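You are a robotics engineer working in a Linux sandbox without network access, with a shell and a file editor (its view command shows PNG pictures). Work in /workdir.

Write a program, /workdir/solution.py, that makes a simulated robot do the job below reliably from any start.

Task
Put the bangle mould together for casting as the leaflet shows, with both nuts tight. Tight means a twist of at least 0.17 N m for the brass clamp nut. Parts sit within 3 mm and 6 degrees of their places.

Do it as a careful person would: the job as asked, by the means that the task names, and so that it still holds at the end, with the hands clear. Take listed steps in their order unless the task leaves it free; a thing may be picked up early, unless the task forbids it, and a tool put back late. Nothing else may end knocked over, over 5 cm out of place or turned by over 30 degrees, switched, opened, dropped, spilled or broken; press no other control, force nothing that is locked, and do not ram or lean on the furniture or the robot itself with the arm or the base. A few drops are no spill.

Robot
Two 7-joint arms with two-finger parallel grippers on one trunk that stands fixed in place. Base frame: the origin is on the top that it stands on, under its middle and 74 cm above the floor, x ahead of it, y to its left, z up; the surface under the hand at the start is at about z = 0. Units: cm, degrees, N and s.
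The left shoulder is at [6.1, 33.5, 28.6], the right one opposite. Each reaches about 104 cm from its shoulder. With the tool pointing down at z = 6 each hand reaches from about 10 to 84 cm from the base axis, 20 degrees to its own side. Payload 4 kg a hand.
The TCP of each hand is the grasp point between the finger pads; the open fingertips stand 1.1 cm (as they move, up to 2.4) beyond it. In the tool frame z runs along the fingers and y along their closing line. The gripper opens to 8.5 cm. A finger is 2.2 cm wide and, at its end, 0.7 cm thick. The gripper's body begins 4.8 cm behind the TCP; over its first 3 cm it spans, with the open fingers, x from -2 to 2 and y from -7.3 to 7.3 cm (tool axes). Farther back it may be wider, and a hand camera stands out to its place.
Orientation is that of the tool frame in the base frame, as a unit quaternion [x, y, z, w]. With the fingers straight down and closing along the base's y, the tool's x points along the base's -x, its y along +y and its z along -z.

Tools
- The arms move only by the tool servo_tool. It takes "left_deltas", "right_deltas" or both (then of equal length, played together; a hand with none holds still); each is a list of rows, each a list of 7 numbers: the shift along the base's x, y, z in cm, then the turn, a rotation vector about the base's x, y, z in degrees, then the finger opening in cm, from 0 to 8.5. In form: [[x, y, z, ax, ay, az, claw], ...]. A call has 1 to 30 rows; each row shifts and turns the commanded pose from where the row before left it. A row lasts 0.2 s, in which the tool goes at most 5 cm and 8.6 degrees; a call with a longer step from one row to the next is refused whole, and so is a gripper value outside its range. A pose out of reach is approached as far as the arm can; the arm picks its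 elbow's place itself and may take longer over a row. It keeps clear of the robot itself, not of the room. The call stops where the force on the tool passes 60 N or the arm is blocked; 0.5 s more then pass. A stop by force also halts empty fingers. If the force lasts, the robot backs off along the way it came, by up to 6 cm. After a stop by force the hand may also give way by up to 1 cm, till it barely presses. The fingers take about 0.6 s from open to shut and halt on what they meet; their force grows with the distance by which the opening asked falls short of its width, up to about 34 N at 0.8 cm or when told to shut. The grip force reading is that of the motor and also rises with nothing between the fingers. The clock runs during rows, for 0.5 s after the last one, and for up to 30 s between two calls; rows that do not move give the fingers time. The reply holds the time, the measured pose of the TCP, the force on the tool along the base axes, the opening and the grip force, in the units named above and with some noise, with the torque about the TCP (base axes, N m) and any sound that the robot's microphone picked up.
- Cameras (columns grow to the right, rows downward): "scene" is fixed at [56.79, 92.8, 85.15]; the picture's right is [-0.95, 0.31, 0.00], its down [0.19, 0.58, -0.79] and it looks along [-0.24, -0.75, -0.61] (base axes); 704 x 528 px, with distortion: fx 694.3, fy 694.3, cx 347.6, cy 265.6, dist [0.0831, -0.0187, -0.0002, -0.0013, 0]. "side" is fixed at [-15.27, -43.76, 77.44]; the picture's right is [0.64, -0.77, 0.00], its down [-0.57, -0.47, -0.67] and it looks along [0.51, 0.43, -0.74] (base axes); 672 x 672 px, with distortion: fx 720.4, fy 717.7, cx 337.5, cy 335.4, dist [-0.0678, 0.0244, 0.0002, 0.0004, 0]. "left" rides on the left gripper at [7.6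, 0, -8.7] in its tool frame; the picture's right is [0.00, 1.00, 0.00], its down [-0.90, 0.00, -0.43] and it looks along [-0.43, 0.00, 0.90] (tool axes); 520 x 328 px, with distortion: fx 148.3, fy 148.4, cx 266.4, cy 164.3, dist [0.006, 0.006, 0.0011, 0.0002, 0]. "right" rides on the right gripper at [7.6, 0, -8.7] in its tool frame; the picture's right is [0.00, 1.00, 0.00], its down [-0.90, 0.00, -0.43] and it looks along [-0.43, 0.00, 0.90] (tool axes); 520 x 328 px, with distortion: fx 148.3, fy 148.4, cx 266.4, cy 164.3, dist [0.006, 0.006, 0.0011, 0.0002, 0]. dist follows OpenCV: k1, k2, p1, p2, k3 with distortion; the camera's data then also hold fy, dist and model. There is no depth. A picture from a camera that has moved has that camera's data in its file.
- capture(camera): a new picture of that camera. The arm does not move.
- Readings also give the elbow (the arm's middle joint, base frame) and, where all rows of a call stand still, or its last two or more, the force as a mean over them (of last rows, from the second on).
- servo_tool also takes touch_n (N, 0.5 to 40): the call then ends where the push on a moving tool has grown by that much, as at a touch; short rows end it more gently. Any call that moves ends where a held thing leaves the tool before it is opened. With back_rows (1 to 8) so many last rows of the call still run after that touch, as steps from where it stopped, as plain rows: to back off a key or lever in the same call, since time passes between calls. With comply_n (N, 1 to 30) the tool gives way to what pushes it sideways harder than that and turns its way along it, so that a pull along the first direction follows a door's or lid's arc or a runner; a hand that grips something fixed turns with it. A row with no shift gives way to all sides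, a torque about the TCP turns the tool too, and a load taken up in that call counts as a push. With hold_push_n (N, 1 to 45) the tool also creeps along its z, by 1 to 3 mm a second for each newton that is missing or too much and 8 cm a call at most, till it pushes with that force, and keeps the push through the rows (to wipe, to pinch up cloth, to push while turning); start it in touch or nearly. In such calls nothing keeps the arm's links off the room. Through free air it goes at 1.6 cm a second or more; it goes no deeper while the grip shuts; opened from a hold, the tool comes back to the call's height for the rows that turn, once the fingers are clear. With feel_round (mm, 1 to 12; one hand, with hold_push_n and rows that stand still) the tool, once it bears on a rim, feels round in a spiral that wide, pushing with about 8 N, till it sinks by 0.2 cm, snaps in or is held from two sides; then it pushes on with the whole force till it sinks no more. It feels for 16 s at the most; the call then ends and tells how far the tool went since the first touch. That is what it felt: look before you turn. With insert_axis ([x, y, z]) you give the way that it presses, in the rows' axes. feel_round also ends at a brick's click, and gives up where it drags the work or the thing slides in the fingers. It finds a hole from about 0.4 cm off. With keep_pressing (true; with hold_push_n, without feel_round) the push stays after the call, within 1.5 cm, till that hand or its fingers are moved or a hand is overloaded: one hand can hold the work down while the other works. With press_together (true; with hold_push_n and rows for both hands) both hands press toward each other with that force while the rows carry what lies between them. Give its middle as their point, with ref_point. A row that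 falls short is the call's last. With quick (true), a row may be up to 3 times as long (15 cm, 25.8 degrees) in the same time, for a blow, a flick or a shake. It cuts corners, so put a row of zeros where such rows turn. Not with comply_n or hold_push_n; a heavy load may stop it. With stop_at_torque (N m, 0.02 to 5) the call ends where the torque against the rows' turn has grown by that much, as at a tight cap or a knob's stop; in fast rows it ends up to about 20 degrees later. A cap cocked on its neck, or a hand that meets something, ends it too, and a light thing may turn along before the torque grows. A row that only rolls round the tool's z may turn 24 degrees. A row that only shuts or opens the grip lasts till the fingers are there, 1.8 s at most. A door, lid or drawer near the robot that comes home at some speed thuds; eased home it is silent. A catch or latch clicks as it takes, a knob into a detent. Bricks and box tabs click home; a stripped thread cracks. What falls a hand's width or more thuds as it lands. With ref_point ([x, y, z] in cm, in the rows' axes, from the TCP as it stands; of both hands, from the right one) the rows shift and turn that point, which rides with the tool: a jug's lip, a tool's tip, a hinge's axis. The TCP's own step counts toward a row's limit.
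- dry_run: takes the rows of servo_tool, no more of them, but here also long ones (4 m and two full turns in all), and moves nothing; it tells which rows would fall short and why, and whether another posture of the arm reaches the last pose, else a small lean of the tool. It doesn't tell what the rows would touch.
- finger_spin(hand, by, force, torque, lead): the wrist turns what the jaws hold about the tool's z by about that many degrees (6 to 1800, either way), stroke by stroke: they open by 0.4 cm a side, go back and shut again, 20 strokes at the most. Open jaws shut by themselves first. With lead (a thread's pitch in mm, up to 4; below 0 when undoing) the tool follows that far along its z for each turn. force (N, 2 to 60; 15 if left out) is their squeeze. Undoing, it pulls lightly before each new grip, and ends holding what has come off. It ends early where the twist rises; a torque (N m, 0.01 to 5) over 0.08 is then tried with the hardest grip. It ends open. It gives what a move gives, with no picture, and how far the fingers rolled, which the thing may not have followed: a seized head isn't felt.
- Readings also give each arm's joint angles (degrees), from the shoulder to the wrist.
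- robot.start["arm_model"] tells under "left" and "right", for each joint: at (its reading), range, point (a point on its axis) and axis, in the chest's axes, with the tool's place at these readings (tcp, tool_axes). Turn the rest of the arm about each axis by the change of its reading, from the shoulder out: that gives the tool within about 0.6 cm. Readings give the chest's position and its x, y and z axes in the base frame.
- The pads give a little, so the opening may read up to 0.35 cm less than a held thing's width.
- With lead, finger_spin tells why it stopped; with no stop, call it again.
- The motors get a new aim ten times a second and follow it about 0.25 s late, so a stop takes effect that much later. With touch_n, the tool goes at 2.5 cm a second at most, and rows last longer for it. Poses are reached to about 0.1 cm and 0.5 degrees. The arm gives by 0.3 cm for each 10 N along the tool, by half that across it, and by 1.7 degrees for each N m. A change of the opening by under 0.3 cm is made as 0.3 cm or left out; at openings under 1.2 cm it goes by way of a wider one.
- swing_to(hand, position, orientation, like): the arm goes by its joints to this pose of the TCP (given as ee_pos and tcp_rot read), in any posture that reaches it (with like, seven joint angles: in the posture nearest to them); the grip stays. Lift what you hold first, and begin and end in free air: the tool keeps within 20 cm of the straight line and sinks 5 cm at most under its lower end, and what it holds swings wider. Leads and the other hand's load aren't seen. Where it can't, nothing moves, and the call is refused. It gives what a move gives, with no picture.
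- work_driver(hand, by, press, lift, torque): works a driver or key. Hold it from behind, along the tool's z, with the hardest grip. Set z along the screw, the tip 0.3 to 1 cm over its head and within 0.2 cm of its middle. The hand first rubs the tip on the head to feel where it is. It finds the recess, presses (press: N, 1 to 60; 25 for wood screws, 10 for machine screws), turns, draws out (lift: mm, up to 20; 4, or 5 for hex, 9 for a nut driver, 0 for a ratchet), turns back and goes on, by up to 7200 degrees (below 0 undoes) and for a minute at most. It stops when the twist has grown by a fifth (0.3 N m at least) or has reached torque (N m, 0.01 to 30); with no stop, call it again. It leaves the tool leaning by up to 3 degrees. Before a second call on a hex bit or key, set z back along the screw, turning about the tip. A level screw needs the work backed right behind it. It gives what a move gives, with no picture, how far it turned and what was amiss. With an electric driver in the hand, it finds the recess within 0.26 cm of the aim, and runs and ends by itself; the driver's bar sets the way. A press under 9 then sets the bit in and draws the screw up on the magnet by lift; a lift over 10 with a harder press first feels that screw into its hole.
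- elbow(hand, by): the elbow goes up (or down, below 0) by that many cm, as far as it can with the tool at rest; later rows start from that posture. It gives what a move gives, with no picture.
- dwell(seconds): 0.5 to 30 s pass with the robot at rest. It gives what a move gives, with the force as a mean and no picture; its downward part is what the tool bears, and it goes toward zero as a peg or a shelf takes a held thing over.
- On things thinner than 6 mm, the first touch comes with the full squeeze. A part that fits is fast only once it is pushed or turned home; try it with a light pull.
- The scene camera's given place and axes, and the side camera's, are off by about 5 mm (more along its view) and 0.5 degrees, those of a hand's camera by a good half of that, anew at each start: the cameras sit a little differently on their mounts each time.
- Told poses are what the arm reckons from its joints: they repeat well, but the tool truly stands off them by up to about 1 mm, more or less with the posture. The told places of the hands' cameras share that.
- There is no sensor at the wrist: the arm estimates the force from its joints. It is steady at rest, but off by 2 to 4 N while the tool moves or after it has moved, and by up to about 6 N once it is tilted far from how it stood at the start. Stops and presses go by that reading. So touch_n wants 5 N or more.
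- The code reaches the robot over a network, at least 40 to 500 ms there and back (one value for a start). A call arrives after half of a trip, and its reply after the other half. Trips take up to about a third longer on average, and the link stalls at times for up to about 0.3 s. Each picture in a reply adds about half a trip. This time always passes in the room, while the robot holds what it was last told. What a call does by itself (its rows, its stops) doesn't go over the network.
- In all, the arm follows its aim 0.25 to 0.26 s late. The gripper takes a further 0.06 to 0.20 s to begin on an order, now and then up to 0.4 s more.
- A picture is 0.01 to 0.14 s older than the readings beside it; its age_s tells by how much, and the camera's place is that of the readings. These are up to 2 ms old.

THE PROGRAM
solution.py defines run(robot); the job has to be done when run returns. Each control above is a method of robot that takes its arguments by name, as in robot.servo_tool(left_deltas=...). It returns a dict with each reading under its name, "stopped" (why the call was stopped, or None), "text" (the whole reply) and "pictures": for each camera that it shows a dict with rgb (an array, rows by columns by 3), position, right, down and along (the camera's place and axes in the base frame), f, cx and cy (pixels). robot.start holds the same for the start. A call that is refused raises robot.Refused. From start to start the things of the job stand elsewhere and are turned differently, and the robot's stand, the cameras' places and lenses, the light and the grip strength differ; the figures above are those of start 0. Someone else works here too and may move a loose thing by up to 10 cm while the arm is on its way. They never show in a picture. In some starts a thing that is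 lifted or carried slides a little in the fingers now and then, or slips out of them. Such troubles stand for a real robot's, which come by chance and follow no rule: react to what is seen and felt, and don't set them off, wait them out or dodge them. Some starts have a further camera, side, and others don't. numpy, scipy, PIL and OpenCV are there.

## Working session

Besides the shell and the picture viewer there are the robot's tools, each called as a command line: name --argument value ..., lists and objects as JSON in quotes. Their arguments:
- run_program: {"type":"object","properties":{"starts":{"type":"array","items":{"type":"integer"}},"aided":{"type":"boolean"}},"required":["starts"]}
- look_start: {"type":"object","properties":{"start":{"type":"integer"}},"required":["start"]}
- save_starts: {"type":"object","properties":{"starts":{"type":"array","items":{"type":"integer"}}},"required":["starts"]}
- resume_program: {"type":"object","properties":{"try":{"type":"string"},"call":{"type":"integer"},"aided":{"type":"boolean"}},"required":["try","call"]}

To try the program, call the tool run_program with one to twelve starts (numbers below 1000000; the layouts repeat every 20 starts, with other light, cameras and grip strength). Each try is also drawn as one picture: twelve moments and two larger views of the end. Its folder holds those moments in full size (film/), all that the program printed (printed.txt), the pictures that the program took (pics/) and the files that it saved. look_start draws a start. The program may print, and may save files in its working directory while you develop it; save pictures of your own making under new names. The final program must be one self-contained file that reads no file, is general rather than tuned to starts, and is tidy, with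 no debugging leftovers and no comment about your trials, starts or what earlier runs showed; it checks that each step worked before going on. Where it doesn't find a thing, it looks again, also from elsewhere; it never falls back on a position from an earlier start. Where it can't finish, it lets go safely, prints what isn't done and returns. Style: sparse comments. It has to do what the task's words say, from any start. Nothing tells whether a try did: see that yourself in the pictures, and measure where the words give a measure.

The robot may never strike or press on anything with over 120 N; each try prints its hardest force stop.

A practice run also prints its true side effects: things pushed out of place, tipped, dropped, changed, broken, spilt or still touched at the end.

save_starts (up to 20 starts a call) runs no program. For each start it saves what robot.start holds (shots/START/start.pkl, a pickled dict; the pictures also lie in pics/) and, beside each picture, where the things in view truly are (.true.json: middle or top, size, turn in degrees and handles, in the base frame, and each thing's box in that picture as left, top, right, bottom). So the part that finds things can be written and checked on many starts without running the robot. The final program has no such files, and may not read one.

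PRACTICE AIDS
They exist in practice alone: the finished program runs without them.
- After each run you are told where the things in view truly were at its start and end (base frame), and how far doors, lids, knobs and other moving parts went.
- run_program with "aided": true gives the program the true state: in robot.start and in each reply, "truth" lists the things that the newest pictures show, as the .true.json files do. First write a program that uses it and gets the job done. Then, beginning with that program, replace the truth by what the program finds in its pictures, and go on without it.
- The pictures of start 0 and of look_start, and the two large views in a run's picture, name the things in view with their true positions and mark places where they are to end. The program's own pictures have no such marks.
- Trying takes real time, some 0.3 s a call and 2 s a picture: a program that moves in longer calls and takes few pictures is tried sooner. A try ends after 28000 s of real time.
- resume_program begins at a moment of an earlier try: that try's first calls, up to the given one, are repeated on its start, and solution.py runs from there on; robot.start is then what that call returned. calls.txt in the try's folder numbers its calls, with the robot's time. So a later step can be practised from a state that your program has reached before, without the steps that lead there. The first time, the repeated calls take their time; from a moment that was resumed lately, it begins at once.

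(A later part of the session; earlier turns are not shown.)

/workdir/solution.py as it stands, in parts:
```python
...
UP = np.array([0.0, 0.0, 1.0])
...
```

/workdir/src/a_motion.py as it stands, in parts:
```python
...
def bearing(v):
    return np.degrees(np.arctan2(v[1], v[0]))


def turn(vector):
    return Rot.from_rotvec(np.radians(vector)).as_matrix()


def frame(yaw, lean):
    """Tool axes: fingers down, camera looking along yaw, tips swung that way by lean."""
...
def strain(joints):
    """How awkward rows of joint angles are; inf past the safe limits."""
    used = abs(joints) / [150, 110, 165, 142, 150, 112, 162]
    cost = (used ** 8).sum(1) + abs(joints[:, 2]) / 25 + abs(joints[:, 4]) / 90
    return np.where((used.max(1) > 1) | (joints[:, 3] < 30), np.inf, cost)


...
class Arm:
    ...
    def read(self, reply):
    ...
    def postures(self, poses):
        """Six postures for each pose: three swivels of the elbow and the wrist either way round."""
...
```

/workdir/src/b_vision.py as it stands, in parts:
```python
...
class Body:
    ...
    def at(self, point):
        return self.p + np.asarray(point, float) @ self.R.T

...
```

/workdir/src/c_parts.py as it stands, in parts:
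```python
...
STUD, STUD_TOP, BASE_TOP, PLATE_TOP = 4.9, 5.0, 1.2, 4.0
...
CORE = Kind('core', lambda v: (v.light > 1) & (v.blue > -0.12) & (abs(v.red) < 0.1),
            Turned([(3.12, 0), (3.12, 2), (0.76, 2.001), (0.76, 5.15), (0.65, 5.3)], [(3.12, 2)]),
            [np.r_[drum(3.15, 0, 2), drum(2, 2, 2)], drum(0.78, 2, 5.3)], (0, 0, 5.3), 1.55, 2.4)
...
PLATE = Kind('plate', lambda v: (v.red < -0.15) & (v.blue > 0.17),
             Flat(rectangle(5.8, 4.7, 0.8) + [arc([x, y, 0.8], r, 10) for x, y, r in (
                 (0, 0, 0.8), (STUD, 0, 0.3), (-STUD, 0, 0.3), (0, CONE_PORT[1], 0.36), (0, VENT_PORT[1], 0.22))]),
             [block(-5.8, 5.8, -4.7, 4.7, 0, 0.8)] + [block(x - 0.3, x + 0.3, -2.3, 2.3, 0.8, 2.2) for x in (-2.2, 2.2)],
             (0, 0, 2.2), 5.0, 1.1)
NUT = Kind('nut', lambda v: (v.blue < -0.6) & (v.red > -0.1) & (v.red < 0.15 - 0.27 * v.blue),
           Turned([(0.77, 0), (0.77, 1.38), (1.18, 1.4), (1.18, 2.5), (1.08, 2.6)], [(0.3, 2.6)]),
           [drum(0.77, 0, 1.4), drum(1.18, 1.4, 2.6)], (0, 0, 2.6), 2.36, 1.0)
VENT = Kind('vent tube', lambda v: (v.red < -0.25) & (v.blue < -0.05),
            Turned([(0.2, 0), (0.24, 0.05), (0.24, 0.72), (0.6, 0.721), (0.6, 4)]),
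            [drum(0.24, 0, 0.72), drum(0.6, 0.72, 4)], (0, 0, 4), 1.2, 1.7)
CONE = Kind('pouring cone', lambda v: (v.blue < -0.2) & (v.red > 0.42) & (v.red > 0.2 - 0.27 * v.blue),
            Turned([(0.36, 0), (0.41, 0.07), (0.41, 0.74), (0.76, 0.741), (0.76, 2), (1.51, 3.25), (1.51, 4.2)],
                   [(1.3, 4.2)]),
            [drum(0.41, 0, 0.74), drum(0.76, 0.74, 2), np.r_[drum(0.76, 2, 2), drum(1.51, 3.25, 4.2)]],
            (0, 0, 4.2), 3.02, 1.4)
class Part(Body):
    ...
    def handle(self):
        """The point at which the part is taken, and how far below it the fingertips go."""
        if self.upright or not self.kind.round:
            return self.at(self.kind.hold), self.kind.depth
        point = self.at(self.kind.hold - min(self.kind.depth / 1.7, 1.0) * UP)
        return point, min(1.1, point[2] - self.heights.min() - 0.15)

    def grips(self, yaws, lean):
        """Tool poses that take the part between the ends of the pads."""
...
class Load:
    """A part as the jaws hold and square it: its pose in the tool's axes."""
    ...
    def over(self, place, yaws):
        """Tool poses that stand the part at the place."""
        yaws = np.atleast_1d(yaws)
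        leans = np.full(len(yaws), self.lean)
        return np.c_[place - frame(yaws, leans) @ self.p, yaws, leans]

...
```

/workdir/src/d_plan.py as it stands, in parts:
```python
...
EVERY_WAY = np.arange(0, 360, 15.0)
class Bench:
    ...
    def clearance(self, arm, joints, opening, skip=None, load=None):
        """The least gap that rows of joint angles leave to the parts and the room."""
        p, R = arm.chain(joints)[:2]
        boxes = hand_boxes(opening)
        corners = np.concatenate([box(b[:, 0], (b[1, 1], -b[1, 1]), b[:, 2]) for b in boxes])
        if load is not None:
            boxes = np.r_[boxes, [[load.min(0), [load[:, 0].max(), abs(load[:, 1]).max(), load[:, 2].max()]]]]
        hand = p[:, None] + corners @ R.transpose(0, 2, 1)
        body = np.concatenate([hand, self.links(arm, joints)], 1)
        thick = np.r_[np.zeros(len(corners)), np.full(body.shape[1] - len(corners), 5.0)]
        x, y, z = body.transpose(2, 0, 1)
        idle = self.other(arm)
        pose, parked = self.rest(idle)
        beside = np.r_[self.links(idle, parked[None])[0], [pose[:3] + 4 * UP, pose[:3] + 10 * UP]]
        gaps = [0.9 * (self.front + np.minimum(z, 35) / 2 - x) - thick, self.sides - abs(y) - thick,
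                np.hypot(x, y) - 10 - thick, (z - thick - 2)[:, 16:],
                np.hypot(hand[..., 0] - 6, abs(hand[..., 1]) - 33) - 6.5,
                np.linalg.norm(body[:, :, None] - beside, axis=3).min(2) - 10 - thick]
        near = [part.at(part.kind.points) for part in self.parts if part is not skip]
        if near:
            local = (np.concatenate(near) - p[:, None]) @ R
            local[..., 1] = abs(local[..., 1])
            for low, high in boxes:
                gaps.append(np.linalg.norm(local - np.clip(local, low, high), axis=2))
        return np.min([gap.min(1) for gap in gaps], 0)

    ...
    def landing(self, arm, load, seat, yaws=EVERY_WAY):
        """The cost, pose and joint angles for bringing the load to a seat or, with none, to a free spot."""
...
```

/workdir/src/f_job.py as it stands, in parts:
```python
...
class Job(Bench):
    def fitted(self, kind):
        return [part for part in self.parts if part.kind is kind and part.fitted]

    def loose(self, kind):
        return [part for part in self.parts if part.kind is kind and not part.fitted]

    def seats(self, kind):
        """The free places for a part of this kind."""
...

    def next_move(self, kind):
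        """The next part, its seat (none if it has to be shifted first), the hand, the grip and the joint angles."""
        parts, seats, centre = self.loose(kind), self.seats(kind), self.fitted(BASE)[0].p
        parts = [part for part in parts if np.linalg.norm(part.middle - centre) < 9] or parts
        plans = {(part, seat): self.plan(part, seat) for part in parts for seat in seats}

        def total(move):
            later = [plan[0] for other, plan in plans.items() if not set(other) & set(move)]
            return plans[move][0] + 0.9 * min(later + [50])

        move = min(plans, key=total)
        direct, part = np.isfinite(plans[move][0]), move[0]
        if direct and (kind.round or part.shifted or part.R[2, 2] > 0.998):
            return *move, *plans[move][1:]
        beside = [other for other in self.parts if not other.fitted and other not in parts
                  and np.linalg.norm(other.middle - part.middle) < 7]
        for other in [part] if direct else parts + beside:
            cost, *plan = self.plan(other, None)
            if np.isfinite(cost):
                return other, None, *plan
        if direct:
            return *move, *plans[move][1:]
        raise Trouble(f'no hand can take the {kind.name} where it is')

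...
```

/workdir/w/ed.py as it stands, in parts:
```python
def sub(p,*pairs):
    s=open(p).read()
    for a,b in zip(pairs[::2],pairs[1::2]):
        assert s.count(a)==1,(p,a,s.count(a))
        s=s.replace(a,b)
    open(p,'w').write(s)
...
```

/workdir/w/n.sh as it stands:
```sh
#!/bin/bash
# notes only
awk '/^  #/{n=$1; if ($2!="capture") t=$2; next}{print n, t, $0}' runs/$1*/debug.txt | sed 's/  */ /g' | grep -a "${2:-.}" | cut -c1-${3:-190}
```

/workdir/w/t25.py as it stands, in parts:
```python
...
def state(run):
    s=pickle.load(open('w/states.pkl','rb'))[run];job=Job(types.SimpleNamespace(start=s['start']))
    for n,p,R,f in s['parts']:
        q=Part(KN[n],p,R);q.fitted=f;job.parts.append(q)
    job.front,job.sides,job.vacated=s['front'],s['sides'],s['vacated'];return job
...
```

```bash
cd /workdir && cat w/t25.py w/t27.py w/t20.py w/off.py w/dbg.py w/build.sh w/nospin.py w/s.sh w/replay.py
```

```text
exec(open('w/off.py').read())
def note(*a): pass
src=open('src/d_plan.py').read().replace("return np.min([gap.min(1) for gap in gaps], 0)","self.gaps=np.array([gap.min(1) for gap in gaps]).T;return np.min([gap.min(1) for gap in gaps], 0)")
exec(src);exec(open('src/f_job.py').read())
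KN={k.name:k for k in K.values()}
def state(run):
    s=pickle.load(open('w/states.pkl','rb'))[run];job=Job(types.SimpleNamespace(start=s['start']))
    for n,p,R,f in s['parts']:
        q=Part(KN[n],p,R);q.fitted=f;job.parts.append(q)
    job.front,job.sides,job.vacated=s['front'],s['sides'],s['vacated'];return job
if __name__=='__main__':
  for run in ('018_start51','018_start43'):
    job=state(run);part=job.loose(VENT)[0];seat=job.seats(VENT)[0];print(run,part.middle,bearing(part.R[:,2]),seat.p,job.front,job.sides)
    for arm in job.arms:
      for yaw in bearing(part.R[:,2])+np.array([0,180.]):
        for lean in (-55,-50,-45,-40,-35,-20,0,20,35,40,45,50,55):
            g=part.grips(np.array([yaw]),lean);J=arm.postures(g);s=strain(J);ok=np.isfinite(s)
            if not ok.any(): continue
            c=job.clearance(arm,J[ok],VENT.opening,part);b=c.argmax()
            if c[b]<-3: continue
            gp=job.gaps[b];L=job.landing(arm,Load(part,g[0,:3],frame(*g[0,3:])),seat)
            print(arm.side,round(yaw),lean,round(s[ok][b],1),'gap',gp.argmin(),gp.min().round(1),'land',round(L[0],1),L[1][3:].round() if np.isfinite(L[0]) else '')
__name__='x';exec(open('w/t25.py').read())
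for run in ('018_start51','018_start43'):
    job=state(run);t=time.time()
    for a in job.arms: a.aim,a.joints=job.rest(a);a.p=a.aim[:3]
    for it in range(4):
        part,seat,arm,grip,joints=job.next_move(VENT);print(run,part.kind.name,bool(seat),arm.side,grip,round(time.time()-t))
        arm.aim,arm.joints,arm.opening=raised(grip,2.5),arm.reach(raised(grip,2.5),joints)[0],part.kind.width
        L=arm.load=Load(part,grip[:3],frame(*grip[3:]));L.home=grip,joints
        def route(pose,j): r=next(job.routes(arm,(pose,j)));print('   to',pose,[(round(l[0],1),l[1][1]) for l in r],round(time.time()-t))
        if seat: c,pose,j=job.landing(arm,L,seat);route(raised(pose,5),j);break
        job.set_down=lambda arm,pose,j:(route(raised(pose,2.5),j),L.follow(pose[:3],frame(*pose[3:])));job.shift(arm);arm.load=None
exec(open('w/off.py').read())
log=pickle.load(open('runs/017_start42/log.pkl','rb'));rob=types.SimpleNamespace(start=log[0][2])
print(rob.start['arm_model']['left']['range'])
def note(*a): pass
for n in map(int,sys.argv[1:]) if len(sys.argv)>1 else range(20):
    job=Job(rob);job.parts=truth(n)
    for p in job.parts:
        if p.kind is BASE: p.p[2]=0
    job.front=max([38]+[p.middle[0]+6 for p in job.parts]);job.sides=max([46]+[abs(p.middle[1])+6 for p in job.parts])
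    out=[]
    for kind in STEPS:
        try:
            part,seat,arm,grip,joints=job.next_move(kind)
            out.append(f'{kind.name[:4]} {arm.side[0]}{grip[4]:.0f}')
            if not seat:
                L=arm.load=Load(part,grip[:3],frame(*grip[3:]));L.home=grip,joints;job.set_down=lambda arm,pose,j:L.follow(pose[:3],frame(*pose[3:]));job.shift(arm);arm.load=None
                part,seat,arm,grip,joints=job.next_move(kind);out[-1]+=f' RELAY {arm.side[0]}{grip[4]:.0f} {bool(seat)}';seat=seat or job.seats(kind)[0]
        except Trouble as e:
            part=job.loose(kind)[0];out.append(f'{kind.name[:4]} FAIL{part.middle}');seat=job.seats(kind)[0]
        if kind.big: job.vacated.append(np.r_[part.middle[:2],.5])
        part.p,part.R,part.fitted=seat.p,turn([0,0,seat.yaw]),True
    print(n,' | '.join(out))
import sys,glob,pickle,json,types,os,time
for _f in 'a_motion b_vision c_parts d_plan e_find f_job'.split(): exec(open(f'src/{_f}.py').read())
np.set_printoptions(suppress=True,precision=3,linewidth=170)
def load(run,mounts=None):
    d=glob.glob(f'runs/{run}*')[0] if '_' not in run else 'runs/'+run
    log=pickle.load(open(d+'/log.pkl','rb'))
    rob=types.SimpleNamespace(start=log[0][2]);arms={}
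    for h in('left','right'):
        a=arms[h]=Arm(rob,h)
        for l in open(d+('/debug.txt' if os.path.exists(d+'/debug.txt') else '/printed.txt')):
            if l.startswith('calib '+h): a.mount=np.array(l.split('[')[1].split(']')[0].split(),float);a.calibrated=True
    files=[f for f in sorted(glob.glob(d+'/pics/*.png'),key=lambda f:int(f.split('/')[-1].split('_')[0])) if '/000_' not in f];V={}
    files=files[-sum(len(o['pictures']) for _,_,o in log[1:]):]
    for i,(name,kw,o) in enumerate(log[1:],1):
        if 't' in o:
            for a in arms.values(): a.read(o)
        for cam,pic in o['pictures'].items():
            f=files.pop(0)
            if cam in arms:
                pic=dict(pic,rgb=cv2.imread(f)[...,::-1]);v=View(arms[cam],pic);v.name=f'{i}';v.call=i;v.truth=o.get('truth');v.pic=pic;V[i]=v
    return arms,V,log
def draw(v,bodies,sc=3,crop=None,hand=False,at=None):
    im=v.rgb[...,::-1].astype(np.uint8).copy()
    if hand: im[~v.clear]=im[~v.clear]//2+np.array([90,0,0],np.uint8)
    im=cv2.resize(im,None,fx=sc,fy=sc,interpolation=cv2.INTER_CUBIC);U=[]
    for b in bodies:
        P,T=b.shape.outline((v.camera()[0]-b.p)@b.R);uv=(v.project(b.at(P))+.5)*sc-.5;U.append(uv)
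        for u in uv: cv2.circle(im,tuple(np.round(u*16).astype(int).tolist()),14,(255,0,255) if len(U)%2 else (255,255,0),-1,cv2.LINE_AA,4)
    if crop:
        c=(np.vstack(U).min(0)+np.vstack(U).max(0))/2 if at is None else v.project(np.array(at,float))*sc;im=cv2.getRectSubPix(im,(crop,crop),(float(round(c[0])),float(round(c[1]))))
    cv2.putText(im,v.name,(3,14),0,.5,(0,0,255),1);return im
def rect(v,o,ex,ey,w,h,ppc=60,grid=1):
    a=np.arange(-w/2,w/2,1/ppc);b=np.arange(h/2,-h/2,-1/ppc);A,B=np.meshgrid(a,b)
    uv=v.project(np.array(o,float)+A[...,None]*np.array(ex)+B[...,None]*np.array(ey)).astype(np.float32)
    im=np.clip(cv2.remap(v.rgb,uv,None,cv2.INTER_CUBIC),0,255)[...,::-1].astype(np.uint8).copy()
    if grid:
        for i in np.arange(-20,20,grid):
            for j in np.arange(-20,20,grid):
                cv2.drawMarker(im,(int(round((i+w/2)*ppc)),int(round((h/2-j)*ppc))),(255,255,0) if i and j else (255,0,255),cv2.MARKER_CROSS,5,1)
    cv2.putText(im,v.name,(3,14),0,.5,(0,0,255),1);return im
def sidev(v,o,axis,w,h,ppc=80,grid=.5):
    axis=np.array(axis,float);ex=unit(np.cross(o-v.camera()[0],axis));return rect(v,o,ex,axis,w,h,ppc,grid)
def tile(ims,cols,out='w/a.png'):
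    H=max(i.shape[0] for i in ims);W=max(i.shape[1] for i in ims)
    ims=[cv2.copyMakeBorder(i,0,H-i.shape[0],0,W-i.shape[1],0) for i in ims]
    while len(ims)%cols: ims.append(ims[0]*0)
    cv2.imwrite(out,np.vstack([np.hstack(ims[i:i+cols]) for i in range(0,len(ims),cols)]))
def tune(make,x0,bodies,names,sc=5,crop=300):
    def cost(x):
        c=0;sh=make(x)
        for b,vs in bodies:
            for v in vs:
                P,T=sh.outline((v.camera()[0]-b.p)@b.R);t,n,f,s=v.edges(b.at(P),T@b.R.T,3,sh.channels)
                r=((v.project(b.at(P))-t)*n).sum(1);c+=np.mean(np.where(f,np.log1p((r/.6)**2),2.5)[s])
        return c
    x=np.array(x0,float)
    for it in range(4):
        for b,vs in bodies: b.shape=make(x);fit([b],vs,(4,3,2))
        for i in range(len(x)):
            d=np.array([-.1,-.05,-.02,0,.02,.05,.1])/(1+(it>=2));x[i]+=d[np.argmin([cost(x+np.eye(len(x))[i]*k) for k in d])]
    print(dict(zip(names.split(),x.round(3).tolist())),[(b.p,round(b.match,2)) for b,_ in bodies])
    return [draw(v,[b],sc,crop) for b,vs in bodies for v in vs]
K={'mould base plate':BASE,'mould core':CORE,'pink half shell':SHELL,'blue mould plate':PLATE,'brass clamp nut':NUT,'green vent tube':VENT,'orange pouring cone':CONE}
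def topart(t):
    k=K[t['name']];R=turn([0,0,t['yaw']]);c=np.array(t['centre'],float)
    if t['tilt']>20: R=turn([0,0,t['yaw']+90])@turn([0,t['tilt'],0])
    return Part(k,c-R@[2.9*(k is SHELL),0,t['size'][2]/2],R)
LAY=pickle.load(open('w/layouts.pkl','rb'))
def truth(n): return [topart(t) for t in LAY[n%20] if t['name'] in K]
def survey(n): return load(f'01{4 if n<30 else 5}_start{n}')
def note(*a): print(*a)
def crop(v,at,sc=3,w=520,h=440):
    im=cv2.getRectSubPix(cv2.resize(v.rgb[...,::-1].astype(np.uint8),None,fx=sc,fy=sc,interpolation=cv2.INTER_CUBIC),(w,h),tuple(float(x) for x in v.project(np.array(at,float))*sc));cv2.putText(im,v.name,(3,14),0,.5,(0,0,255),1);return im


_log = open('debug.txt', 'w', buffering=1)
def note(*a):
    print(*a, file=_log)


class Spy:
    def __init__(self, robot):
        self._r = robot; self.start = robot.start; self.Refused = robot.Refused; self.log = [('start', {}, self.slim(robot.start))]
    def slim(self, o):
        o = dict(o); o['pictures'] = {k: {a: b for a, b in v.items() if a != 'rgb'} for k, v in o.get('pictures', {}).items()}; return o
    def __getattr__(self, name):
        def call(**kw):
            o = getattr(self._r, name)(**kw)
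            self.log.append((name, kw, self.slim(o)))
            h = kw.get('hand') or ('left' if 'left_deltas' in kw else 'right')
            if 't' in o:
                extra = [l for l in o['text'].split('\n') if not l.startswith(('t:', 'left_', 'right_', 'chest', 'left joints', 'right joints'))]
                note(f"  #{len(self.log) - 1} {o['t']} {name} {h[0]}", {k: v for k, v in kw.items() if 'deltas' not in k and k not in ('hand', 'like', 'orientation')} or '', o[h + '_ee_pos'], 'F', o[h + '_contact_force'], 'T', o[h + '_wrist_torque'], 'w', o[h + '_gripper_width'], o[h + '_grip_force'], 'J', [round(j) for j in o[h + '_joint angles']], *extra)
            else:
                note(f"  #{len(self.log) - 1} {name} {kw if name == 'capture' else o['text']}")
            return o
        return call
    def save(self):
        import pickle
        pickle.dump(self.log, open('log.pkl', 'wb'))


_run = run
def run(robot):
    np.set_printoptions(suppress=True, precision=2, linewidth=160)
    spy = Spy(robot)
    try:
        _run(spy)
    finally:
        spy.save()
#!/bin/bash
# build.sh [extra files...]  : development build
cat src/a_motion.py src/b_vision.py src/c_parts.py src/d_plan.py src/e_find.py src/f_job.py "$@" w/dbg.py > solution.py
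python -m py_compile solution.py


Job.tighten = lambda self, nut: None
#!/bin/bash
# compact story of a run
w/n.sh $1 "TROUBLE\|PICK\|lowered\|pressed\|CHANGED\|SPIN\|calib\|nut \[" 400 | python3 -c "
import sys,re
out=[];last=None
for l in sys.stdin:
    w=l.split();n,t=w[0],w[1];r=' '.join(w[2:])
    if w[2]=='PICK':
        m=re.search(r'PICK (.*) (left|right) \[(.*?)\]',r);g=m[3].split();s=f'\n{n} {t} {m[1]} {m[2][0]} {float(g[0]):.0f},{float(g[1]):.0f} y{float(g[3]):.0f} l{float(g[4]):.0f}'+' RELAY'*('RELAY' in r)
    elif w[2]=='lowered': s=f'{float(w[4]):.1f}' if w[3]!='0' else f'L:{float(w[4]):.1f}'
    elif w[2]=='pressed': s=f'P:{float(w[4]):.2f}'
    elif w[2]=='TROUBLE': s=n+' !'+r[8:70]
    elif 'CHANGED' in r: s=n+' CH'+r[7:r.index('CHANGED')]
    elif w[2]=='SPIN': s=f'\n{n} {t} SPIN {w[3]}'
    elif w[2]=='calib': s='cal '+w[3][0]+' %.2f'%float(w[-1])
    elif w[2]=='nut': s='N'+r[3:]
    else: continue
    if s!=last or w[2]=='lowered': out.append(s)
    last=s
print(' '.join(out))"
import sys,glob,pickle,types,os,time
class Done(BaseException): pass
class Replay:
    class Refused(Exception): pass
    def __init__(s,run,upto=10**9):
        d='runs/'+run;s.log=pickle.load(open(d+'/log.pkl','rb'));s.start=s.log[0][2];s.i=0;s.upto=upto
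        f=[f for f in sorted(glob.glob(d+'/pics/*.png'),key=lambda f:int(f.split('/')[-1].split('_')[0])) if '/000_' not in f]
        s.files=f[-sum(len(o['pictures']) for _,_,o in s.log[1:]):]
    def __getattr__(s,name):
        def call(**kw):
            import cv2
            s.i+=1
            if s.i>=len(s.log) or s.i>s.upto: raise Done('end')
            n,k,o=s.log[s.i]
            if n!=name: raise Done(f'mismatch {s.i} {n} {name}')
            o=dict(o);o['pictures']={c:dict(p,rgb=cv2.imread(s.files.pop(0))[...,::-1]) for c,p in o['pictures'].items()}
            return o
        return call
def replay(run,upto=10**9,own=True,quiet=True):
    g={}
    src=open(f'runs/{run}/solution.py').read().split("_log = open('debug.txt'")[0] if own else ''.join(open(f).read() for f in sorted(glob.glob('src/*.py')))
    exec(compile(src,'sol','exec'),g);g['np'].set_printoptions(suppress=True,precision=2,linewidth=170)
    r=Replay(run,upto);g['note']=(lambda *a:None) if quiet else (lambda *a:print(r.i,*a));job=g['Job'](r)
    try: job.assemble()
    except (Done,g['Trouble']) as e: print('stopped',r.i,repr(e))
    return g,job
```

```bash
cd /workdir && cat > w/t28.py <<'EOF'
__name__='x';exec(open('w/t25.py').read())
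job=state('018_start51');part=job.loose(VENT)[0];seat=job.seats(VENT)[0]
for q in job.parts: print(q.kind.name,q.p,round(q.yaw),q.fitted)
names='front sides trunk low shoulder idle pad1 pad2 fing body cam back'.split()
job.parts=[q for q in job.parts if q.fitted or q is part]
q=Part(VENT,np.array([25,-20,1.1]),turn([0,90,0]))
for lean in (-55,-45,-35,-25,-15,0,15,25,35,45,55):
    g=q.grips(np.array([0.]),lean)[0];L=Load(q,g[:3],frame(*g[3:]))
    g2=q.grips(np.array([180.]),lean)[0];L2=Load(q,g2[:3],frame(*g2[3:]))
    for LL in (L,L2):
      if abs(LL.lean)>70: continue
      for arm in job.arms:
        poses=LL.over(seat.p,EVERY_WAY);J=arm.postures(poses);s=strain(J);ok=np.flatnonzero(np.isfinite(s))
        if not len(ok): print(lean,round(LL.lean),arm.side,'unreach');continue
        c=job.clearance(arm,J[ok],1.8,part);b=c.argsort()[::-1][:3]
        print(lean,round(LL.lean),arm.side,[(int(poses[ok[i]//6][3]),round(s[ok[i]],1),names[job.gaps[i].argmin()],round(c[i],1)) for i in b])
EOF
python w/t28.py | sed 's/np.float64//g'
```

```text
nut [15.941 10.686  4.456] 0 True
nut [21.672  2.698  4.529] 0 True
plate [18.804  6.659  3.2  ] -55 True
half shell [19.029  6.722  1.2  ] 126 True
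half shell [18.936  6.808  1.2  ] -54 True
core [18.882  6.663  1.2  ] 125 True
base [18.855  6.674  0.   ] 125 True
vent tube [ 20.731 -25.992   1.099] -10 False
pouring cone [ 17.387 -29.573   0.102] 0 False
-55 35 left [(135, (0.2), 'pad2', (0.3)), (135, (1.1), 'pad2', (0.3)), (120, (1.2), 'pad1', (0.1))]
-55 35 right [(135, (1.2), 'pad2', (0.3)), (135, (2.3), 'pad2', (0.3)), (135, (2.0), 'pad2', (0.3))]
-45 45 left [(150, (1.5), 'pad2', (0.0)), (150, (0.3), 'pad2', (0.0)), (150, (1.1), 'pad2', (0.0))]
-45 45 right [(150, (1.6), 'pad2', (0.0)), (150, (0.8), 'pad2', (0.0)), (150, (2.0), 'pad2', (0.0))]
-35 55 left [(225, (2.4), 'pad2', (0.0)), (225, (2.1), 'pad2', (0.0)), (210, (1.6), 'pad1', (0.0))]
-35 55 right [(210, (1.4), 'pad1', (0.0)), (285, (2.3), 'fing', (0.0)), (210, (2.1), 'pad1', (0.0))]
-25 65 left [(240, (3.8), 'low', (-0.8)), (240, (2.9), 'low', (-0.8)), (225, (2.3), 'low', (-0.9))]
-25 65 right [(120, (3.7), 'low', (-0.9)), (135, (1.1), 'low', (-0.9)), (120, (3.0), 'low', (-0.9))]
25 -65 left [(315, (2.3), 'fing', (0.0)), (300, (2.7), 'pad2', (0.0)), (45, (2.9), 'pad2', (0.0))]
25 -65 right [(315, (2.8), 'fing', (0.0)), (300, (3.7), 'pad2', (0.0)), (300, (2.7), 'pad2', (0.0))]
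35 -55 left [(345, (1.7), 'pad2', (0.0)), (345, (3.5), 'pad2', (0.0)), (330, (1.7), 'fing', (0.0))]
35 -55 right [(345, (1.7), 'pad2', (0.0)), (345, (2.8), 'pad2', (0.0)), (345, (2.0), 'pad2', (0.0))]
45 -45 left [(330, (1.6), 'pad2', (0.0)), (345, (1.6), 'pad2', (0.0)), (345, (3.5), 'pad2', (0.0))]
45 -45 right [(330, (1.6), 'pad2', (0.0)), (330, (1.9), 'pad2', (0.0)), (330, (2.6), 'fing', (0.0))]
55 -35 left [(315, (1.8), 'pad2', (0.3)), (300, (2.1), 'pad1', (0.1)), (15, (1.8), 'pad1', (0.0))]
55 -35 right [(315, (1.7), 'pad2', (0.3)), (315, (2.2), 'pad2', (0.3)), (315, (3.1), 'pad2', (0.3))]
```

```bash
cd /workdir && cat > /tmp/e.py <<'EOF'
exec(open('w/ed.py').read())
sub('src/f_job.py','''    def next_move(self, kind):
''','''    def outlook(self, seat):
        """How awkward it will be to stand up what lies on its side, with the plate in this seat."""
        future, cost = copy.copy(self), 0.0
        plate = Part(PLATE, seat.p, turn([0, 0, seat.yaw]))
        plate.fitted = True
        future.parts = [plate, *self.fitted(CORE), *(Part(NUT, plate.at((x, 0, 0.8)), plate.R) for x in (STUD, -STUD))]
        for part in self.loose(VENT) + self.loose(CONE):
            if not part.upright:
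                grip = part.grips(np.array([bearing(part.R[:, 2])]), -45)[0]
                load = Load(part, grip[:3], frame(*grip[3:]))
                cost += min(30, *(future.landing(arm, load, future.seats(part.kind)[0])[0] for arm in self.arms))
        return cost

    def next_move(self, kind):
''','''            return plans[move][0] + 0.9 * min(later + [50])
''','''            return plans[move][0] + 0.9 * min(later + [50]) + (self.outlook(move[1]) if kind is PLATE else 0)
''')
sub('src/c_parts.py','''min(self.kind.depth / 1.7, 1.0) * UP)''','''self.kind.depth / 2 * UP)''')
sub('src/d_plan.py','(z - thick - 2)[:, 16:]','(z - thick - 1.7)[:, 16:]')
EOF
cat w/ed.py; python /tmp/e.py && time python w/t20.py 3 4 11 14
```

```text
def sub(p,*pairs):
    s=open(p).read()
    for a,b in zip(pairs[::2],pairs[1::2]):
        assert s.count(a)==1,(p,a,s.count(a))
        s=s.replace(a,b)
    open(p,'w').write(s)
def between(p,a,b,new):
    s=open(p).read();assert s.count(a)==1,(a,s.count(a));i=s.index(a);j=s.index(b,i+1) if b else len(s)
    open(p,'w').write(s[:i]+new+s[j:])
[[-175.0, 175.0], [-126.0, 126.0], [-175.0, 175.0], [2.0, 145.0], [-175.0, 175.0], [-117.0, 117.0], [-175.0, 175.0]]
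3 core l0 | half l0 | half l0 | plat r0 | nut r0 | nut r10 | vent r-35 | pour r0
4 core l5 | half l0 | half l0 | plat r0 | nut r0 | nut r5 | vent r20 | pour r-40
11 core l25 | half l5 | half l5 | plat r0 | nut r0 | nut r15 | vent r-40 | pour r30
14 core l10 | half l0 | half l0 | plat r0 | nut r10 | nut r10 | vent r0 | pour r0 RELAY l-40 True
real	0m53.285s
user	0m52.315s
sys	0m1.040s
```

```bash
cd /workdir && w/build.sh w/nospin.py
```

```text
(no output)
```

run_program --starts '[42,43,45,49,51,54]'

```text
start 42: the program ran to its end; ended at 593 s after 360 calls; force stops 0; side effects: none; picture: runs/019_start42/film.png
truly, at the start (base frame, cm): mould base plate middle [28.4, 8.7, 2.5], turned 73.0 degrees; mould core middle [18.6, 27.4, 3.2], turned 94.0 degrees; pink half shell middle [30.9, 35.6, 1.5], turned -179.0 degrees; pink half shell middle [29.5, 25.8, 1.5], turned 92.0 degrees; blue mould plate middle [29.8, -15.0, 1.6], turned -90.0 degrees; orange pouring cone middle [27.6, -23.7, 2.6], turned -178.0 degrees; green vent tube middle [23.6, -29.7, 2.0], turned -131.0 degrees; brass clamp nut middle [17.5, -24.1, 1.8], turned 125.0 degrees; brass clamp nut middle [22.4, -16.6, 1.8], turned 93.0 degrees; leaflet middle [52.3, 7.1, 13.3], turned -90.0 degrees; black felt tray middle [25.8, -15.0, 0.9], turned -90.0 degrees; grey felt tray middle [25.3, 30.8, 0.6], turned -88.0 degrees
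truly, at the end (base frame, cm): mould base plate middle [28.4, 8.7, 2.5], turned 73.0 degrees; mould core middle [28.4, 8.7, 3.9], turned 79.0 degrees; pink half shell middle [27.4, 5.9, 2.2], turned -106.0 degrees; pink half shell middle [29.2, 11.4, 2.2], turned 74.0 degrees; blue mould plate middle [28.4, 8.7, 4.3], turned -108.0 degrees; orange pouring cone middle [31.6, 7.6, 5.4], turned 139.0 degrees; green vent tube middle [25.1, 9.8, 5.3], turned -132.0 degrees; brass clamp nut middle [29.8, 13.4, 5.9], turned 110.0 degrees; brass clamp nut middle [26.9, 4.0, 5.9], turned 125.0 degrees; grey felt tray middle [25.3, 30.8, 0.6], turned -88.0 degrees; black felt tray middle [25.8, -15.0, 0.9], turned -90.0 degrees; leaflet middle [52.3, 7.1, 13.3], turned -90.0 degrees
The mould is put together and both nuts are tight.

start 43: the program ran to its end; ended at 515 s after 319 calls; force stops 0; side effects: none; picture: runs/019_start43/film.png
truly, at the start (base frame, cm): mould base plate middle [36.5, -2.2, 2.5], turned 134.0 degrees; mould core middle [28.2, 19.7, 3.2], turned -85.0 degrees; pink half shell middle [38.6, 25.0, 1.5], turned 101.0 degrees; pink half shell middle [38.8, 15.4, 1.5], turned 95.0 degrees; blue mould plate middle [39.8, -25.0, 1.6], turned -90.0 degrees; orange pouring cone middle [31.7, -17.2, 2.6], turned 81.0 degrees; green vent tube middle [32.4, -22.0, 1.1], turned -89.0 degrees; brass clamp nut middle [32.6, -38.0, 1.3], turned -70.0 degrees; brass clamp nut middle [27.8, -31.1, 1.8], turned -89.0 degrees; leaflet middle [61.6, -3.9, 13.3], turned -86.0 degrees; black felt tray middle [35.8, -25.0, 0.9], turned -90.0 degrees; grey felt tray middle [34.4, 20.2, 0.6], turned -85.0 degrees
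truly, at the end (base frame, cm): mould base plate middle [36.5, -2.2, 2.5], turned 134.0 degrees; mould core middle [36.5, -2.2, 3.9], turned -115.0 degrees; pink half shell middle [34.6, -0.2, 2.2], turned 134.0 degrees; pink half shell middle [38.6, -4.3, 2.2], turned -46.0 degrees; blue mould plate middle [36.6, -2.2, 4.3], turned -46.0 degrees; orange pouring cone middle [39.1, 0.3, 5.4], turned 50.0 degrees; green vent tube middle [34.1, -4.5, 5.3], turned -22.0 degrees; brass clamp nut middle [40.0, -5.7, 5.9], turned 157.0 degrees; brass clamp nut middle [33.1, 1.3, 5.9], turned 47.0 degrees; black felt tray middle [35.8, -25.0, 0.9], turned -90.0 degrees; grey felt tray middle [34.4, 20.2, 0.6], turned -85.0 degrees
The mould is put together and both nuts are tight.

start 45: the program ran to its end; ended at 490 s after 274 calls; force stops 0; side effects: none; picture: runs/019_start45/film.png
truly, at the start (base frame, cm): mould base plate middle [24.9, 7.3, 2.5], turned -123.0 degrees; mould core middle [18.5, 28.3, 3.2], turned 2.0 degrees; pink half shell middle [28.9, 35.6, 1.5], turned -84.0 degrees; pink half shell middle [30.0, 25.3, 1.5], turned 96.0 degrees; blue mould plate middle [29.8, -15.0, 1.6], turned -90.0 degrees; orange pouring cone middle [25.3, -29.7, 2.1], turned 40.0 degrees; green vent tube middle [28.5, -6.6, 2.5], turned 84.0 degrees; brass clamp nut middle [16.3, -5.8, 1.8], turned 48.0 degrees; brass clamp nut middle [30.9, -28.5, 1.3], turned 40.0 degrees; leaflet middle [51.6, 15.0, 13.3], turned -90.0 degrees; black felt tray middle [25.8, -15.0, 0.9], turned -90.0 degrees; grey felt tray middle [25.4, 30.0, 0.6], turned -84.0 degrees
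truly, at the end (base frame, cm): mould base plate middle [24.9, 7.3, 2.5], turned -122.0 degrees; mould core middle [24.9, 7.4, 3.9], turned -43.0 degrees; pink half shell middle [23.2, 4.9, 2.2], turned -121.0 degrees; pink half shell middle [26.4, 9.8, 2.2], turned 57.0 degrees; blue mould plate middle [24.9, 7.4, 4.3], turned 58.0 degrees; orange pouring cone middle [25.3, -29.7, 2.1], turned 40.0 degrees; green vent tube middle [28.5, -6.6, 2.5], turned 84.0 degrees; brass clamp nut middle [16.3, -5.8, 1.8], turned 48.0 degrees; brass clamp nut middle [27.5, 11.5, 5.9], turned 54.0 degrees; grey felt tray middle [25.4, 30.0, 0.6], turned -84.0 degrees; black felt tray middle [25.8, -15.0, 0.9], turned -90.0 degrees; leaflet middle [51.6, 15.0, 13.3], turned -90.0 degrees
Not finished: the left arm has no clear way.

start 49: the program ran to its end; ended at 871 s after 577 calls; force stops 0; side effects: none; picture: runs/019_start49/film.png
truly, at the start (base frame, cm): mould base plate middle [27.0, 14.7, 2.5], turned 172.0 degrees; mould core middle [18.6, 34.9, 3.2], turned -94.0 degrees; pink half shell middle [29.1, 39.4, 1.5], turned -94.0 degrees; pink half shell middle [28.4, 29.0, 1.5], turned 86.0 degrees; blue mould plate middle [29.0, -7.8, 1.6], turned -88.0 degrees; orange pouring cone middle [19.7, -4.1, 2.6], turned 79.0 degrees; green vent tube middle [28.5, -23.1, 2.0], turned 49.0 degrees; brass clamp nut middle [18.5, -24.1, 1.3], turned 34.0 degrees; brass clamp nut middle [18.9, -17.1, 1.8], turned -121.0 degrees; leaflet middle [49.6, 16.8, 13.3], turned -93.0 degrees; black felt tray middle [25.0, -7.9, 0.9], turned -88.0 degrees; grey felt tray middle [24.8, 34.5, 0.6], turned -94.0 degrees
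truly, at the end (base frame, cm): mould base plate middle [26.9, 14.5, 2.5], turned 174.0 degrees; mould core middle [26.9, 14.5, 3.9], turned -153.0 degrees; pink half shell middle [24.0, 14.8, 2.2], turned 173.0 degrees; pink half shell middle [29.8, 14.2, 2.2], turned -7.0 degrees; blue mould plate middle [26.9, 14.5, 4.3], turned -6.0 degrees; orange pouring cone middle [27.2, 18.0, 5.4], turned -116.0 degrees; green vent tube middle [26.5, 11.1, 5.3], turned 50.0 degrees; brass clamp nut middle [22.0, 15.1, 5.9], turned 5.0 degrees; brass clamp nut middle [31.8, 14.0, 5.9], turned 24.0 degrees; grey felt tray middle [24.8, 34.5, 0.6], turned -94.0 degrees; leaflet middle [49.6, 16.8, 13.3], turned -93.0 degrees; black felt tray middle [25.0, -7.9, 0.9], turned -88.0 degrees
The mould is put together and both nuts are tight.

start 51: the program ran to its end; ended at 792 s after 377 calls; force stops 0; side effects: bm vent is still touched; picture: runs/019_start51/film.png
truly, at the start (base frame, cm): mould base plate middle [18.9, 6.7, 2.5], turned -54.0 degrees; mould core middle [18.6, 31.7, 3.2], turned -97.0 degrees; pink half shell middle [29.4, 35.6, 1.5], turned -97.0 degrees; pink half shell middle [28.1, 25.3, 1.5], turned 83.0 degrees; blue mould plate middle [29.8, -15.0, 1.6], turned -90.0 degrees; orange pouring cone middle [17.3, -29.6, 2.1], turned -31.0 degrees; green vent tube middle [20.3, -28.0, 0.6], turned -6.0 degrees; brass clamp nut middle [21.2, -22.3, 1.8], turned 27.0 degrees; brass clamp nut middle [22.1, -13.2, 1.8], turned -130.0 degrees; leaflet middle [52.8, 6.8, 13.3], turned -91.0 degrees; black felt tray middle [25.8, -15.0, 0.9], turned -90.0 degrees; grey felt tray middle [24.8, 30.9, 0.6], turned -97.0 degrees
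truly, at the end (base frame, cm): mould base plate middle [19.0, 6.7, 2.5], turned -55.0 degrees; mould core middle [18.9, 6.7, 3.9], turned -158.0 degrees; pink half shell middle [17.3, 9.0, 2.2], turned 126.0 degrees; pink half shell middle [20.7, 4.3, 2.2], turned -54.0 degrees; blue mould plate middle [18.9, 6.6, 4.3], turned 125.0 degrees; orange pouring cone middle [29.9, -14.8, 2.6], turned 29.0 degrees; green vent tube middle [28.0, -6.7, 20.7], turned -165.0 degrees; brass clamp nut middle [16.1, 10.7, 5.9], turned -48.0 degrees; brass clamp nut middle [21.8, 2.7, 5.9], turned -71.0 degrees; black felt tray middle [25.8, -14.9, 0.9], turned -90.0 degrees; grey felt tray middle [24.8, 30.9, 0.6], turned -97.0 degrees; leaflet middle [52.8, 6.8, 13.3], turned -91.0 degrees
Not finished: the right arm refused: it found no way there; nothing moved.

start 54: the program ran to its end; ended at 821 s after 413 calls; force stops 0; side effects: none; picture: runs/019_start54/film.png
truly, at the start (base frame, cm): mould base plate middle [31.1, 2.7, 2.5], turned 126.0 degrees; mould core middle [27.6, 32.2, 3.2], turned 96.0 degrees; pink half shell middle [38.6, 31.7, 1.5], turned -86.0 degrees; pink half shell middle [32.9, 22.1, 1.5], turned -61.0 degrees; blue mould plate middle [39.8, -20.0, 1.6], turned -90.0 degrees; orange pouring cone middle [41.9, -32.4, 1.1], turned -126.0 degrees; green vent tube middle [36.9, -12.2, 2.5], turned -13.0 degrees; brass clamp nut middle [26.7, -28.9, 1.8], turned -142.0 degrees; brass clamp nut middle [28.5, -34.3, 1.3], turned -171.0 degrees; leaflet middle [59.9, -4.8, 13.3], turned -92.0 degrees; grey felt tray middle [35.1, 26.2, 0.6], turned -86.0 degrees; black felt tray middle [35.8, -20.0, 0.9], turned -90.0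 degrees
truly, at the end (base frame, cm): mould base plate middle [31.1, 2.6, 2.5], turned 126.0 degrees; mould core middle [31.1, 2.7, 3.9], turned 51.0 degrees; pink half shell middle [32.8, 0.3, 2.2], turned -54.0 degrees; pink half shell middle [29.4, 5.0, 2.2], turned 125.0 degrees; blue mould plate middle [31.1, 2.6, 4.3], turned -54.0 degrees; orange pouring cone middle [33.9, 4.6, 5.4], turned 131.0 degrees; green vent tube middle [28.3, 0.5, 5.3], turned -43.0 degrees; brass clamp nut middle [28.2, 6.6, 5.9], turned -37.0 degrees; brass clamp nut middle [34.0, -1.3, 5.9], turned -37.0 degrees; grey felt tray middle [35.1, 26.2, 0.6], turned -86.0 degrees; black felt tray middle [36.0, -20.0, 0.9], turned -90.0 degrees
The mould is put together and both nuts are tight.
```

```bash
cd /workdir; for n in 42 43 45 49 51 54; do echo "== $n"; w/s.sh 019_start$n; done
```

```text
== 42
cal l 0.95 cal r 0.95 
#33 100.7 core l 19,27 y150 l25 L:-0.0 
#68 171.1 half shell l 29,35 y91 l25 L:0.0 P:0.42 
#104 226.9 half shell l 30,28 y182 l5 L:0.7 #132 CH [-0.01 0. -0.02] 1.3 0.82  0.6 0.6 0.6 0.6 0.6 0.6 0.6 0.7 0.6 0.5 0.5 0.5 0.5 0.0 P:0.58 
#188 335.3 plate r 30,-15 y180 l0 L:-0.0 
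#222 388.4 nut r 22,-17 y225 l5 L:-0.0 
#255 439.8 nut r 18,-24 y225 l20 L:-0.1 
#288 485.1 vent tube r 24,-30 y195 l15 L:0.7 #314 CH [-0.07 0. 0.09] 4.8 0.84  -0.1 
#324 535.9 pouring cone r 28,-24 y210 l5 L:-0.0
== 43
cal l 0.97 cal r 0.94 
#33 94.0 core l 28,20 y150 l0 L:-0.0 
#67 153.5 half shell l 39,17 y185 l0 L:1.1 1.1 0.0 P:0.50 
#110 213.5 half shell l 38,27 y191 l0 L:0.0 P:0.43 
#147 267.6 plate r 40,-25 y180 l0 L:-0.0 
#181 315.3 nut r 33,-38 y270 l0 L:-0.0 
#214 363.8 nut r 28,-31 y180 l10 L:-0.0 
#247 406.5 vent tube r 34,-22 y1 l-35 #268 CH [-0.08 -0. 0.13] -0.0 0.73  #270 CH [ 0.4 0. -0.33] 0.0 0.56  L:0.6 #274 CH [-0.32 0. 0.21] 0.0 0.83  -0.1 
#284 468.6 pouring cone r 32,-17 y255 l0 L:-0.0
== 45
cal l 0.98 cal r 0.95 
#33 99.4 core l 19,28 y165 l25 L:0.0 
#68 169.8 half shell l 29,34 y186 l5 L:1.1 0.0 P:0.44 
#108 228.3 half shell l 30,27 y186 l5 L:0.0 P:1.88 #146 !the half shell did not stay in its place 
#146 281.8 half shell l 27,11 y147 l5 RELAY #165 !the half shell lies awkwardly 
#165 318.0 half shell l 31,26 y90 l0 L:0.5 #194 CH [-0.01 0. -0.04] 1.7 0.85  0.0 P:0.57 
#208 380.2 plate r 30,-15 y180 l0 L:-0.0 
#242 437.1 nut r 31,-28 y225 l0 #259 CH [0. 0. 0.05] -2.5 0.80  L:-0.1 
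#273 483.4 nut l 15,-8 y-106 l-50 #274 !the left arm has no clear way 
#274 489.4 nut l 15,-8 y-106 l-50 #274 !the left arm has no clear way 
#274 489.4 nut l 15,-8 y-106 l-50 #274 !the left arm has no clear way 
#274 489.4 nut l 15,-8 y-106 l-50 #274 !the left arm has no clear way 
#274 489.4 nut l 15,-8 y-106 l-50 #274 !the left arm has no clear way 
#274 489.4 nut l 15,-8 y-106 l-50 #274 !the left arm has no clear way 
#274 489.4 nut l 15,-8 y-106 l-50 #274 !the left arm has no clear way 
#274 489.4 nut l 15,-8 y-106 l-50 #274 !the left arm has no clear way 
#274 489.4 nut l 15,-8 y-106 l-50 #274 !the left arm has no clear way 
#274 489.4 nut l 15,-8 y-106 l-50 #274 !the left arm has no clear way 
#274 489.4 nut l 15,-8 y-106 l-50 #274 !the left arm has no clear way 
#274 489.4 nut l 15,-8 y-106 l-50 #274 !the left arm has no clear way
== 49
cal l 0.98 cal r 0.96 
#33 95.0 core l 19,35 y195 l25 L:-0.0 
#68 154.3 half shell l 29,31 y176 l5 L:0.0 P:0.45 
#102 202.1 half shell l 29,38 y176 l5 L:0.0 P:1.83 #136 !the half shell did not stay in its place 
#136 248.4 half shell l 22,15 y443 l5 RELAY #155 !the half shell lies awkwardly 
#155 282.3 half shell l 28,28 y150 l10 L:1.1 1.1 0.0 P:1.87 #199 !the half shell did not stay in its place 
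#199 335.1 half shell r 22,15 y263 l0 #213 !the half shell does not go into its place 
#219 366.9 half shell r 22,15 y263 l0 L:0.0 P:1.93 #255 !the half shell did not stay in its place 
#255 411.4 half shell l 22,15 y444 l5 #273 CH [-0.2 -0. 0.08] -0.0 0.45  #275 CH [-0.22 -0. 0.09] -0.0 0.45  #279 CH [-0.19 -0. 0.08] -0.0 0.47  L:1.1 #283 CH [-0.18 -0. 0.06] -0.0 0.48  0.2 P:1.67 #296 !the half shell did not stay in its place 
#296 465.9 half shell r 22,15 y264 l0 #313 CH [ 0.06 -0. 0.02] 1.7 0.81  L:1.1 0.0 P:1.99 #337 !the half shell did not stay in its place 
#337 519.8 half shell r 22,15 y264 l0 #350 !the half shell does not go into its place 
#356 547.6 half shell r 22,15 y264 l0 #378 CH [ 0.07 -0. -0.07] 1.3 0.79  L:1.2 0.0 P:0.64 
#395 594.9 plate r 29,-8 y182 l0 #416 CH [0.11 0. 0.04] -1.3 0.81  L:-0.0 
#428 640.9 nut r 19,-17 y225 l10 L:-0.0 #461 !the nut is not where it was 
#475 713.4 nut r 19,-24 y210 l20 L:-0.0 
#508 758.2 vent tube r 28,-23 y300 l0 L:-0.0 
#543 811.1 pouring cone r 20,-4 y285 l0 L:-0.1
== 51
cal l 0.94 cal r 0.95 
#33 104.2 core l 19,32 y180 l25 L:-0.0 
#68 175.2 half shell l 28,27 y173 l5 #89 CH [-0.02 -0. -0.07] 1.3 0.69  L:1.2 1.2 1.2 1.1 0.0 P:0.52 
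#117 255.8 half shell l 29,34 y-7 l-5 #138 CH [-0.09 0. 0.75] -0.0 0.79  L:1.0 1.0 1.0 1.0 0.0 P:-0.00 
#166 340.6 plate r 30,-15 y-0 l0 #186 CH [ 0.08 -0. 0.39] -0.9 0.76  #188 CH [-0. 0. 0.25] 0.0 0.77  L:-0.1 
#200 411.1 nut r 22,-13 y240 l0 L:-0.0 
#233 465.7 nut r 21,-22 y210 l15 L:-0.0 
#266 521.4 pouring cone r 18,-30 y195 l30 RELAY #286 !the vent tube lies awkwardly 
#286 568.7 vent tube r 20,-28 y-99 l30 RELAY #293 !the vent tube keeps moving 
#293 579.8 vent tube r 20,-26 y84 l-45 #299 !the vent tube keeps moving 
#299 597.5 vent tube r 20,-28 y-96 l40 RELAY #316 !the right arm refused: it found no way there; nothing moved #317 !the right arm refused: it found no way there; nothing moved #318 !the right arm refused: it found no way there; nothing moved #319 !the right arm refused: it found no way there; nothing moved #320 !the right arm refused: it found no way there; nothing moved #321 !the right arm refused: it found no way there; nothing moved #322 !the right arm refused: it found no way there; nothing moved #323 !the right arm refused: it found no way there; nothing moved #324 !the right arm refused: it found no way there; nothing moved #325 !the right arm refused: it found no way there; nothing moved #326 !the right arm refused: it found no way there; nothing moved #327 !the right arm refused: it found no way there; nothing moved #328 !the right arm refused: it found no way there; nothing moved #329 !the right arm refused: it found no way there; nothing moved #330 !the right arm refused: it found no way there; nothing moved #331 !the right arm refused: it found no way there; nothing moved #332 !the right arm refused: it found no way there; nothing moved #333 !the right arm refused: it found no way there; nothing moved #334 !the right arm refused: it found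 no way there; nothing moved #335 !the right arm refused: it found no way there; nothing moved #336 !the right arm refused: it found no way there; nothing moved
== 54
cal l 0.95 cal r 0.91 
#33 102.3 core l 28,32 y180 l10 L:-0.0 
#68 170.5 half shell l 39,30 y184 l0 #85 CH [0. 0. 0.23] -0.0 0.72  L:0.0 P:0.22 
#104 229.2 half shell l 34,21 y209 l0 L:2.4 1.1 1.1 1.1 1.1 0.7 0.0 P:0.51 
#160 313.6 plate r 40,-20 y180 l0 L:0.0 
#194 367.5 nut r 29,-34 y165 l5 L:-0.0 
#227 416.6 nut r 27,-29 y195 l10 L:-0.0 
#260 466.6 vent tube r 37,-12 y210 l0 L:-0.0 
#293 515.8 pouring cone r 43,-33 y-25 l0 RELAY #310 !the right arm: stopped (right hand): the held thing left the t 
#324 594.5 pouring cone l 44,-29 y131 l-5 #336 !the left arm has no clear way 
#343 666.0 pouring cone r 40,-18 y90 l-45 #351 !the pouring cone keeps moving 
#351 690.6 pouring cone r 40,-18 y78 l-40 #366 !the right arm: stopped (right hand): the held thing left the t 
#379 747.0 pouring cone r 37,-12 y122 l-30 #396 CH [ 0.12 0. -0.43] -0.0 0.87  L:0.1
```

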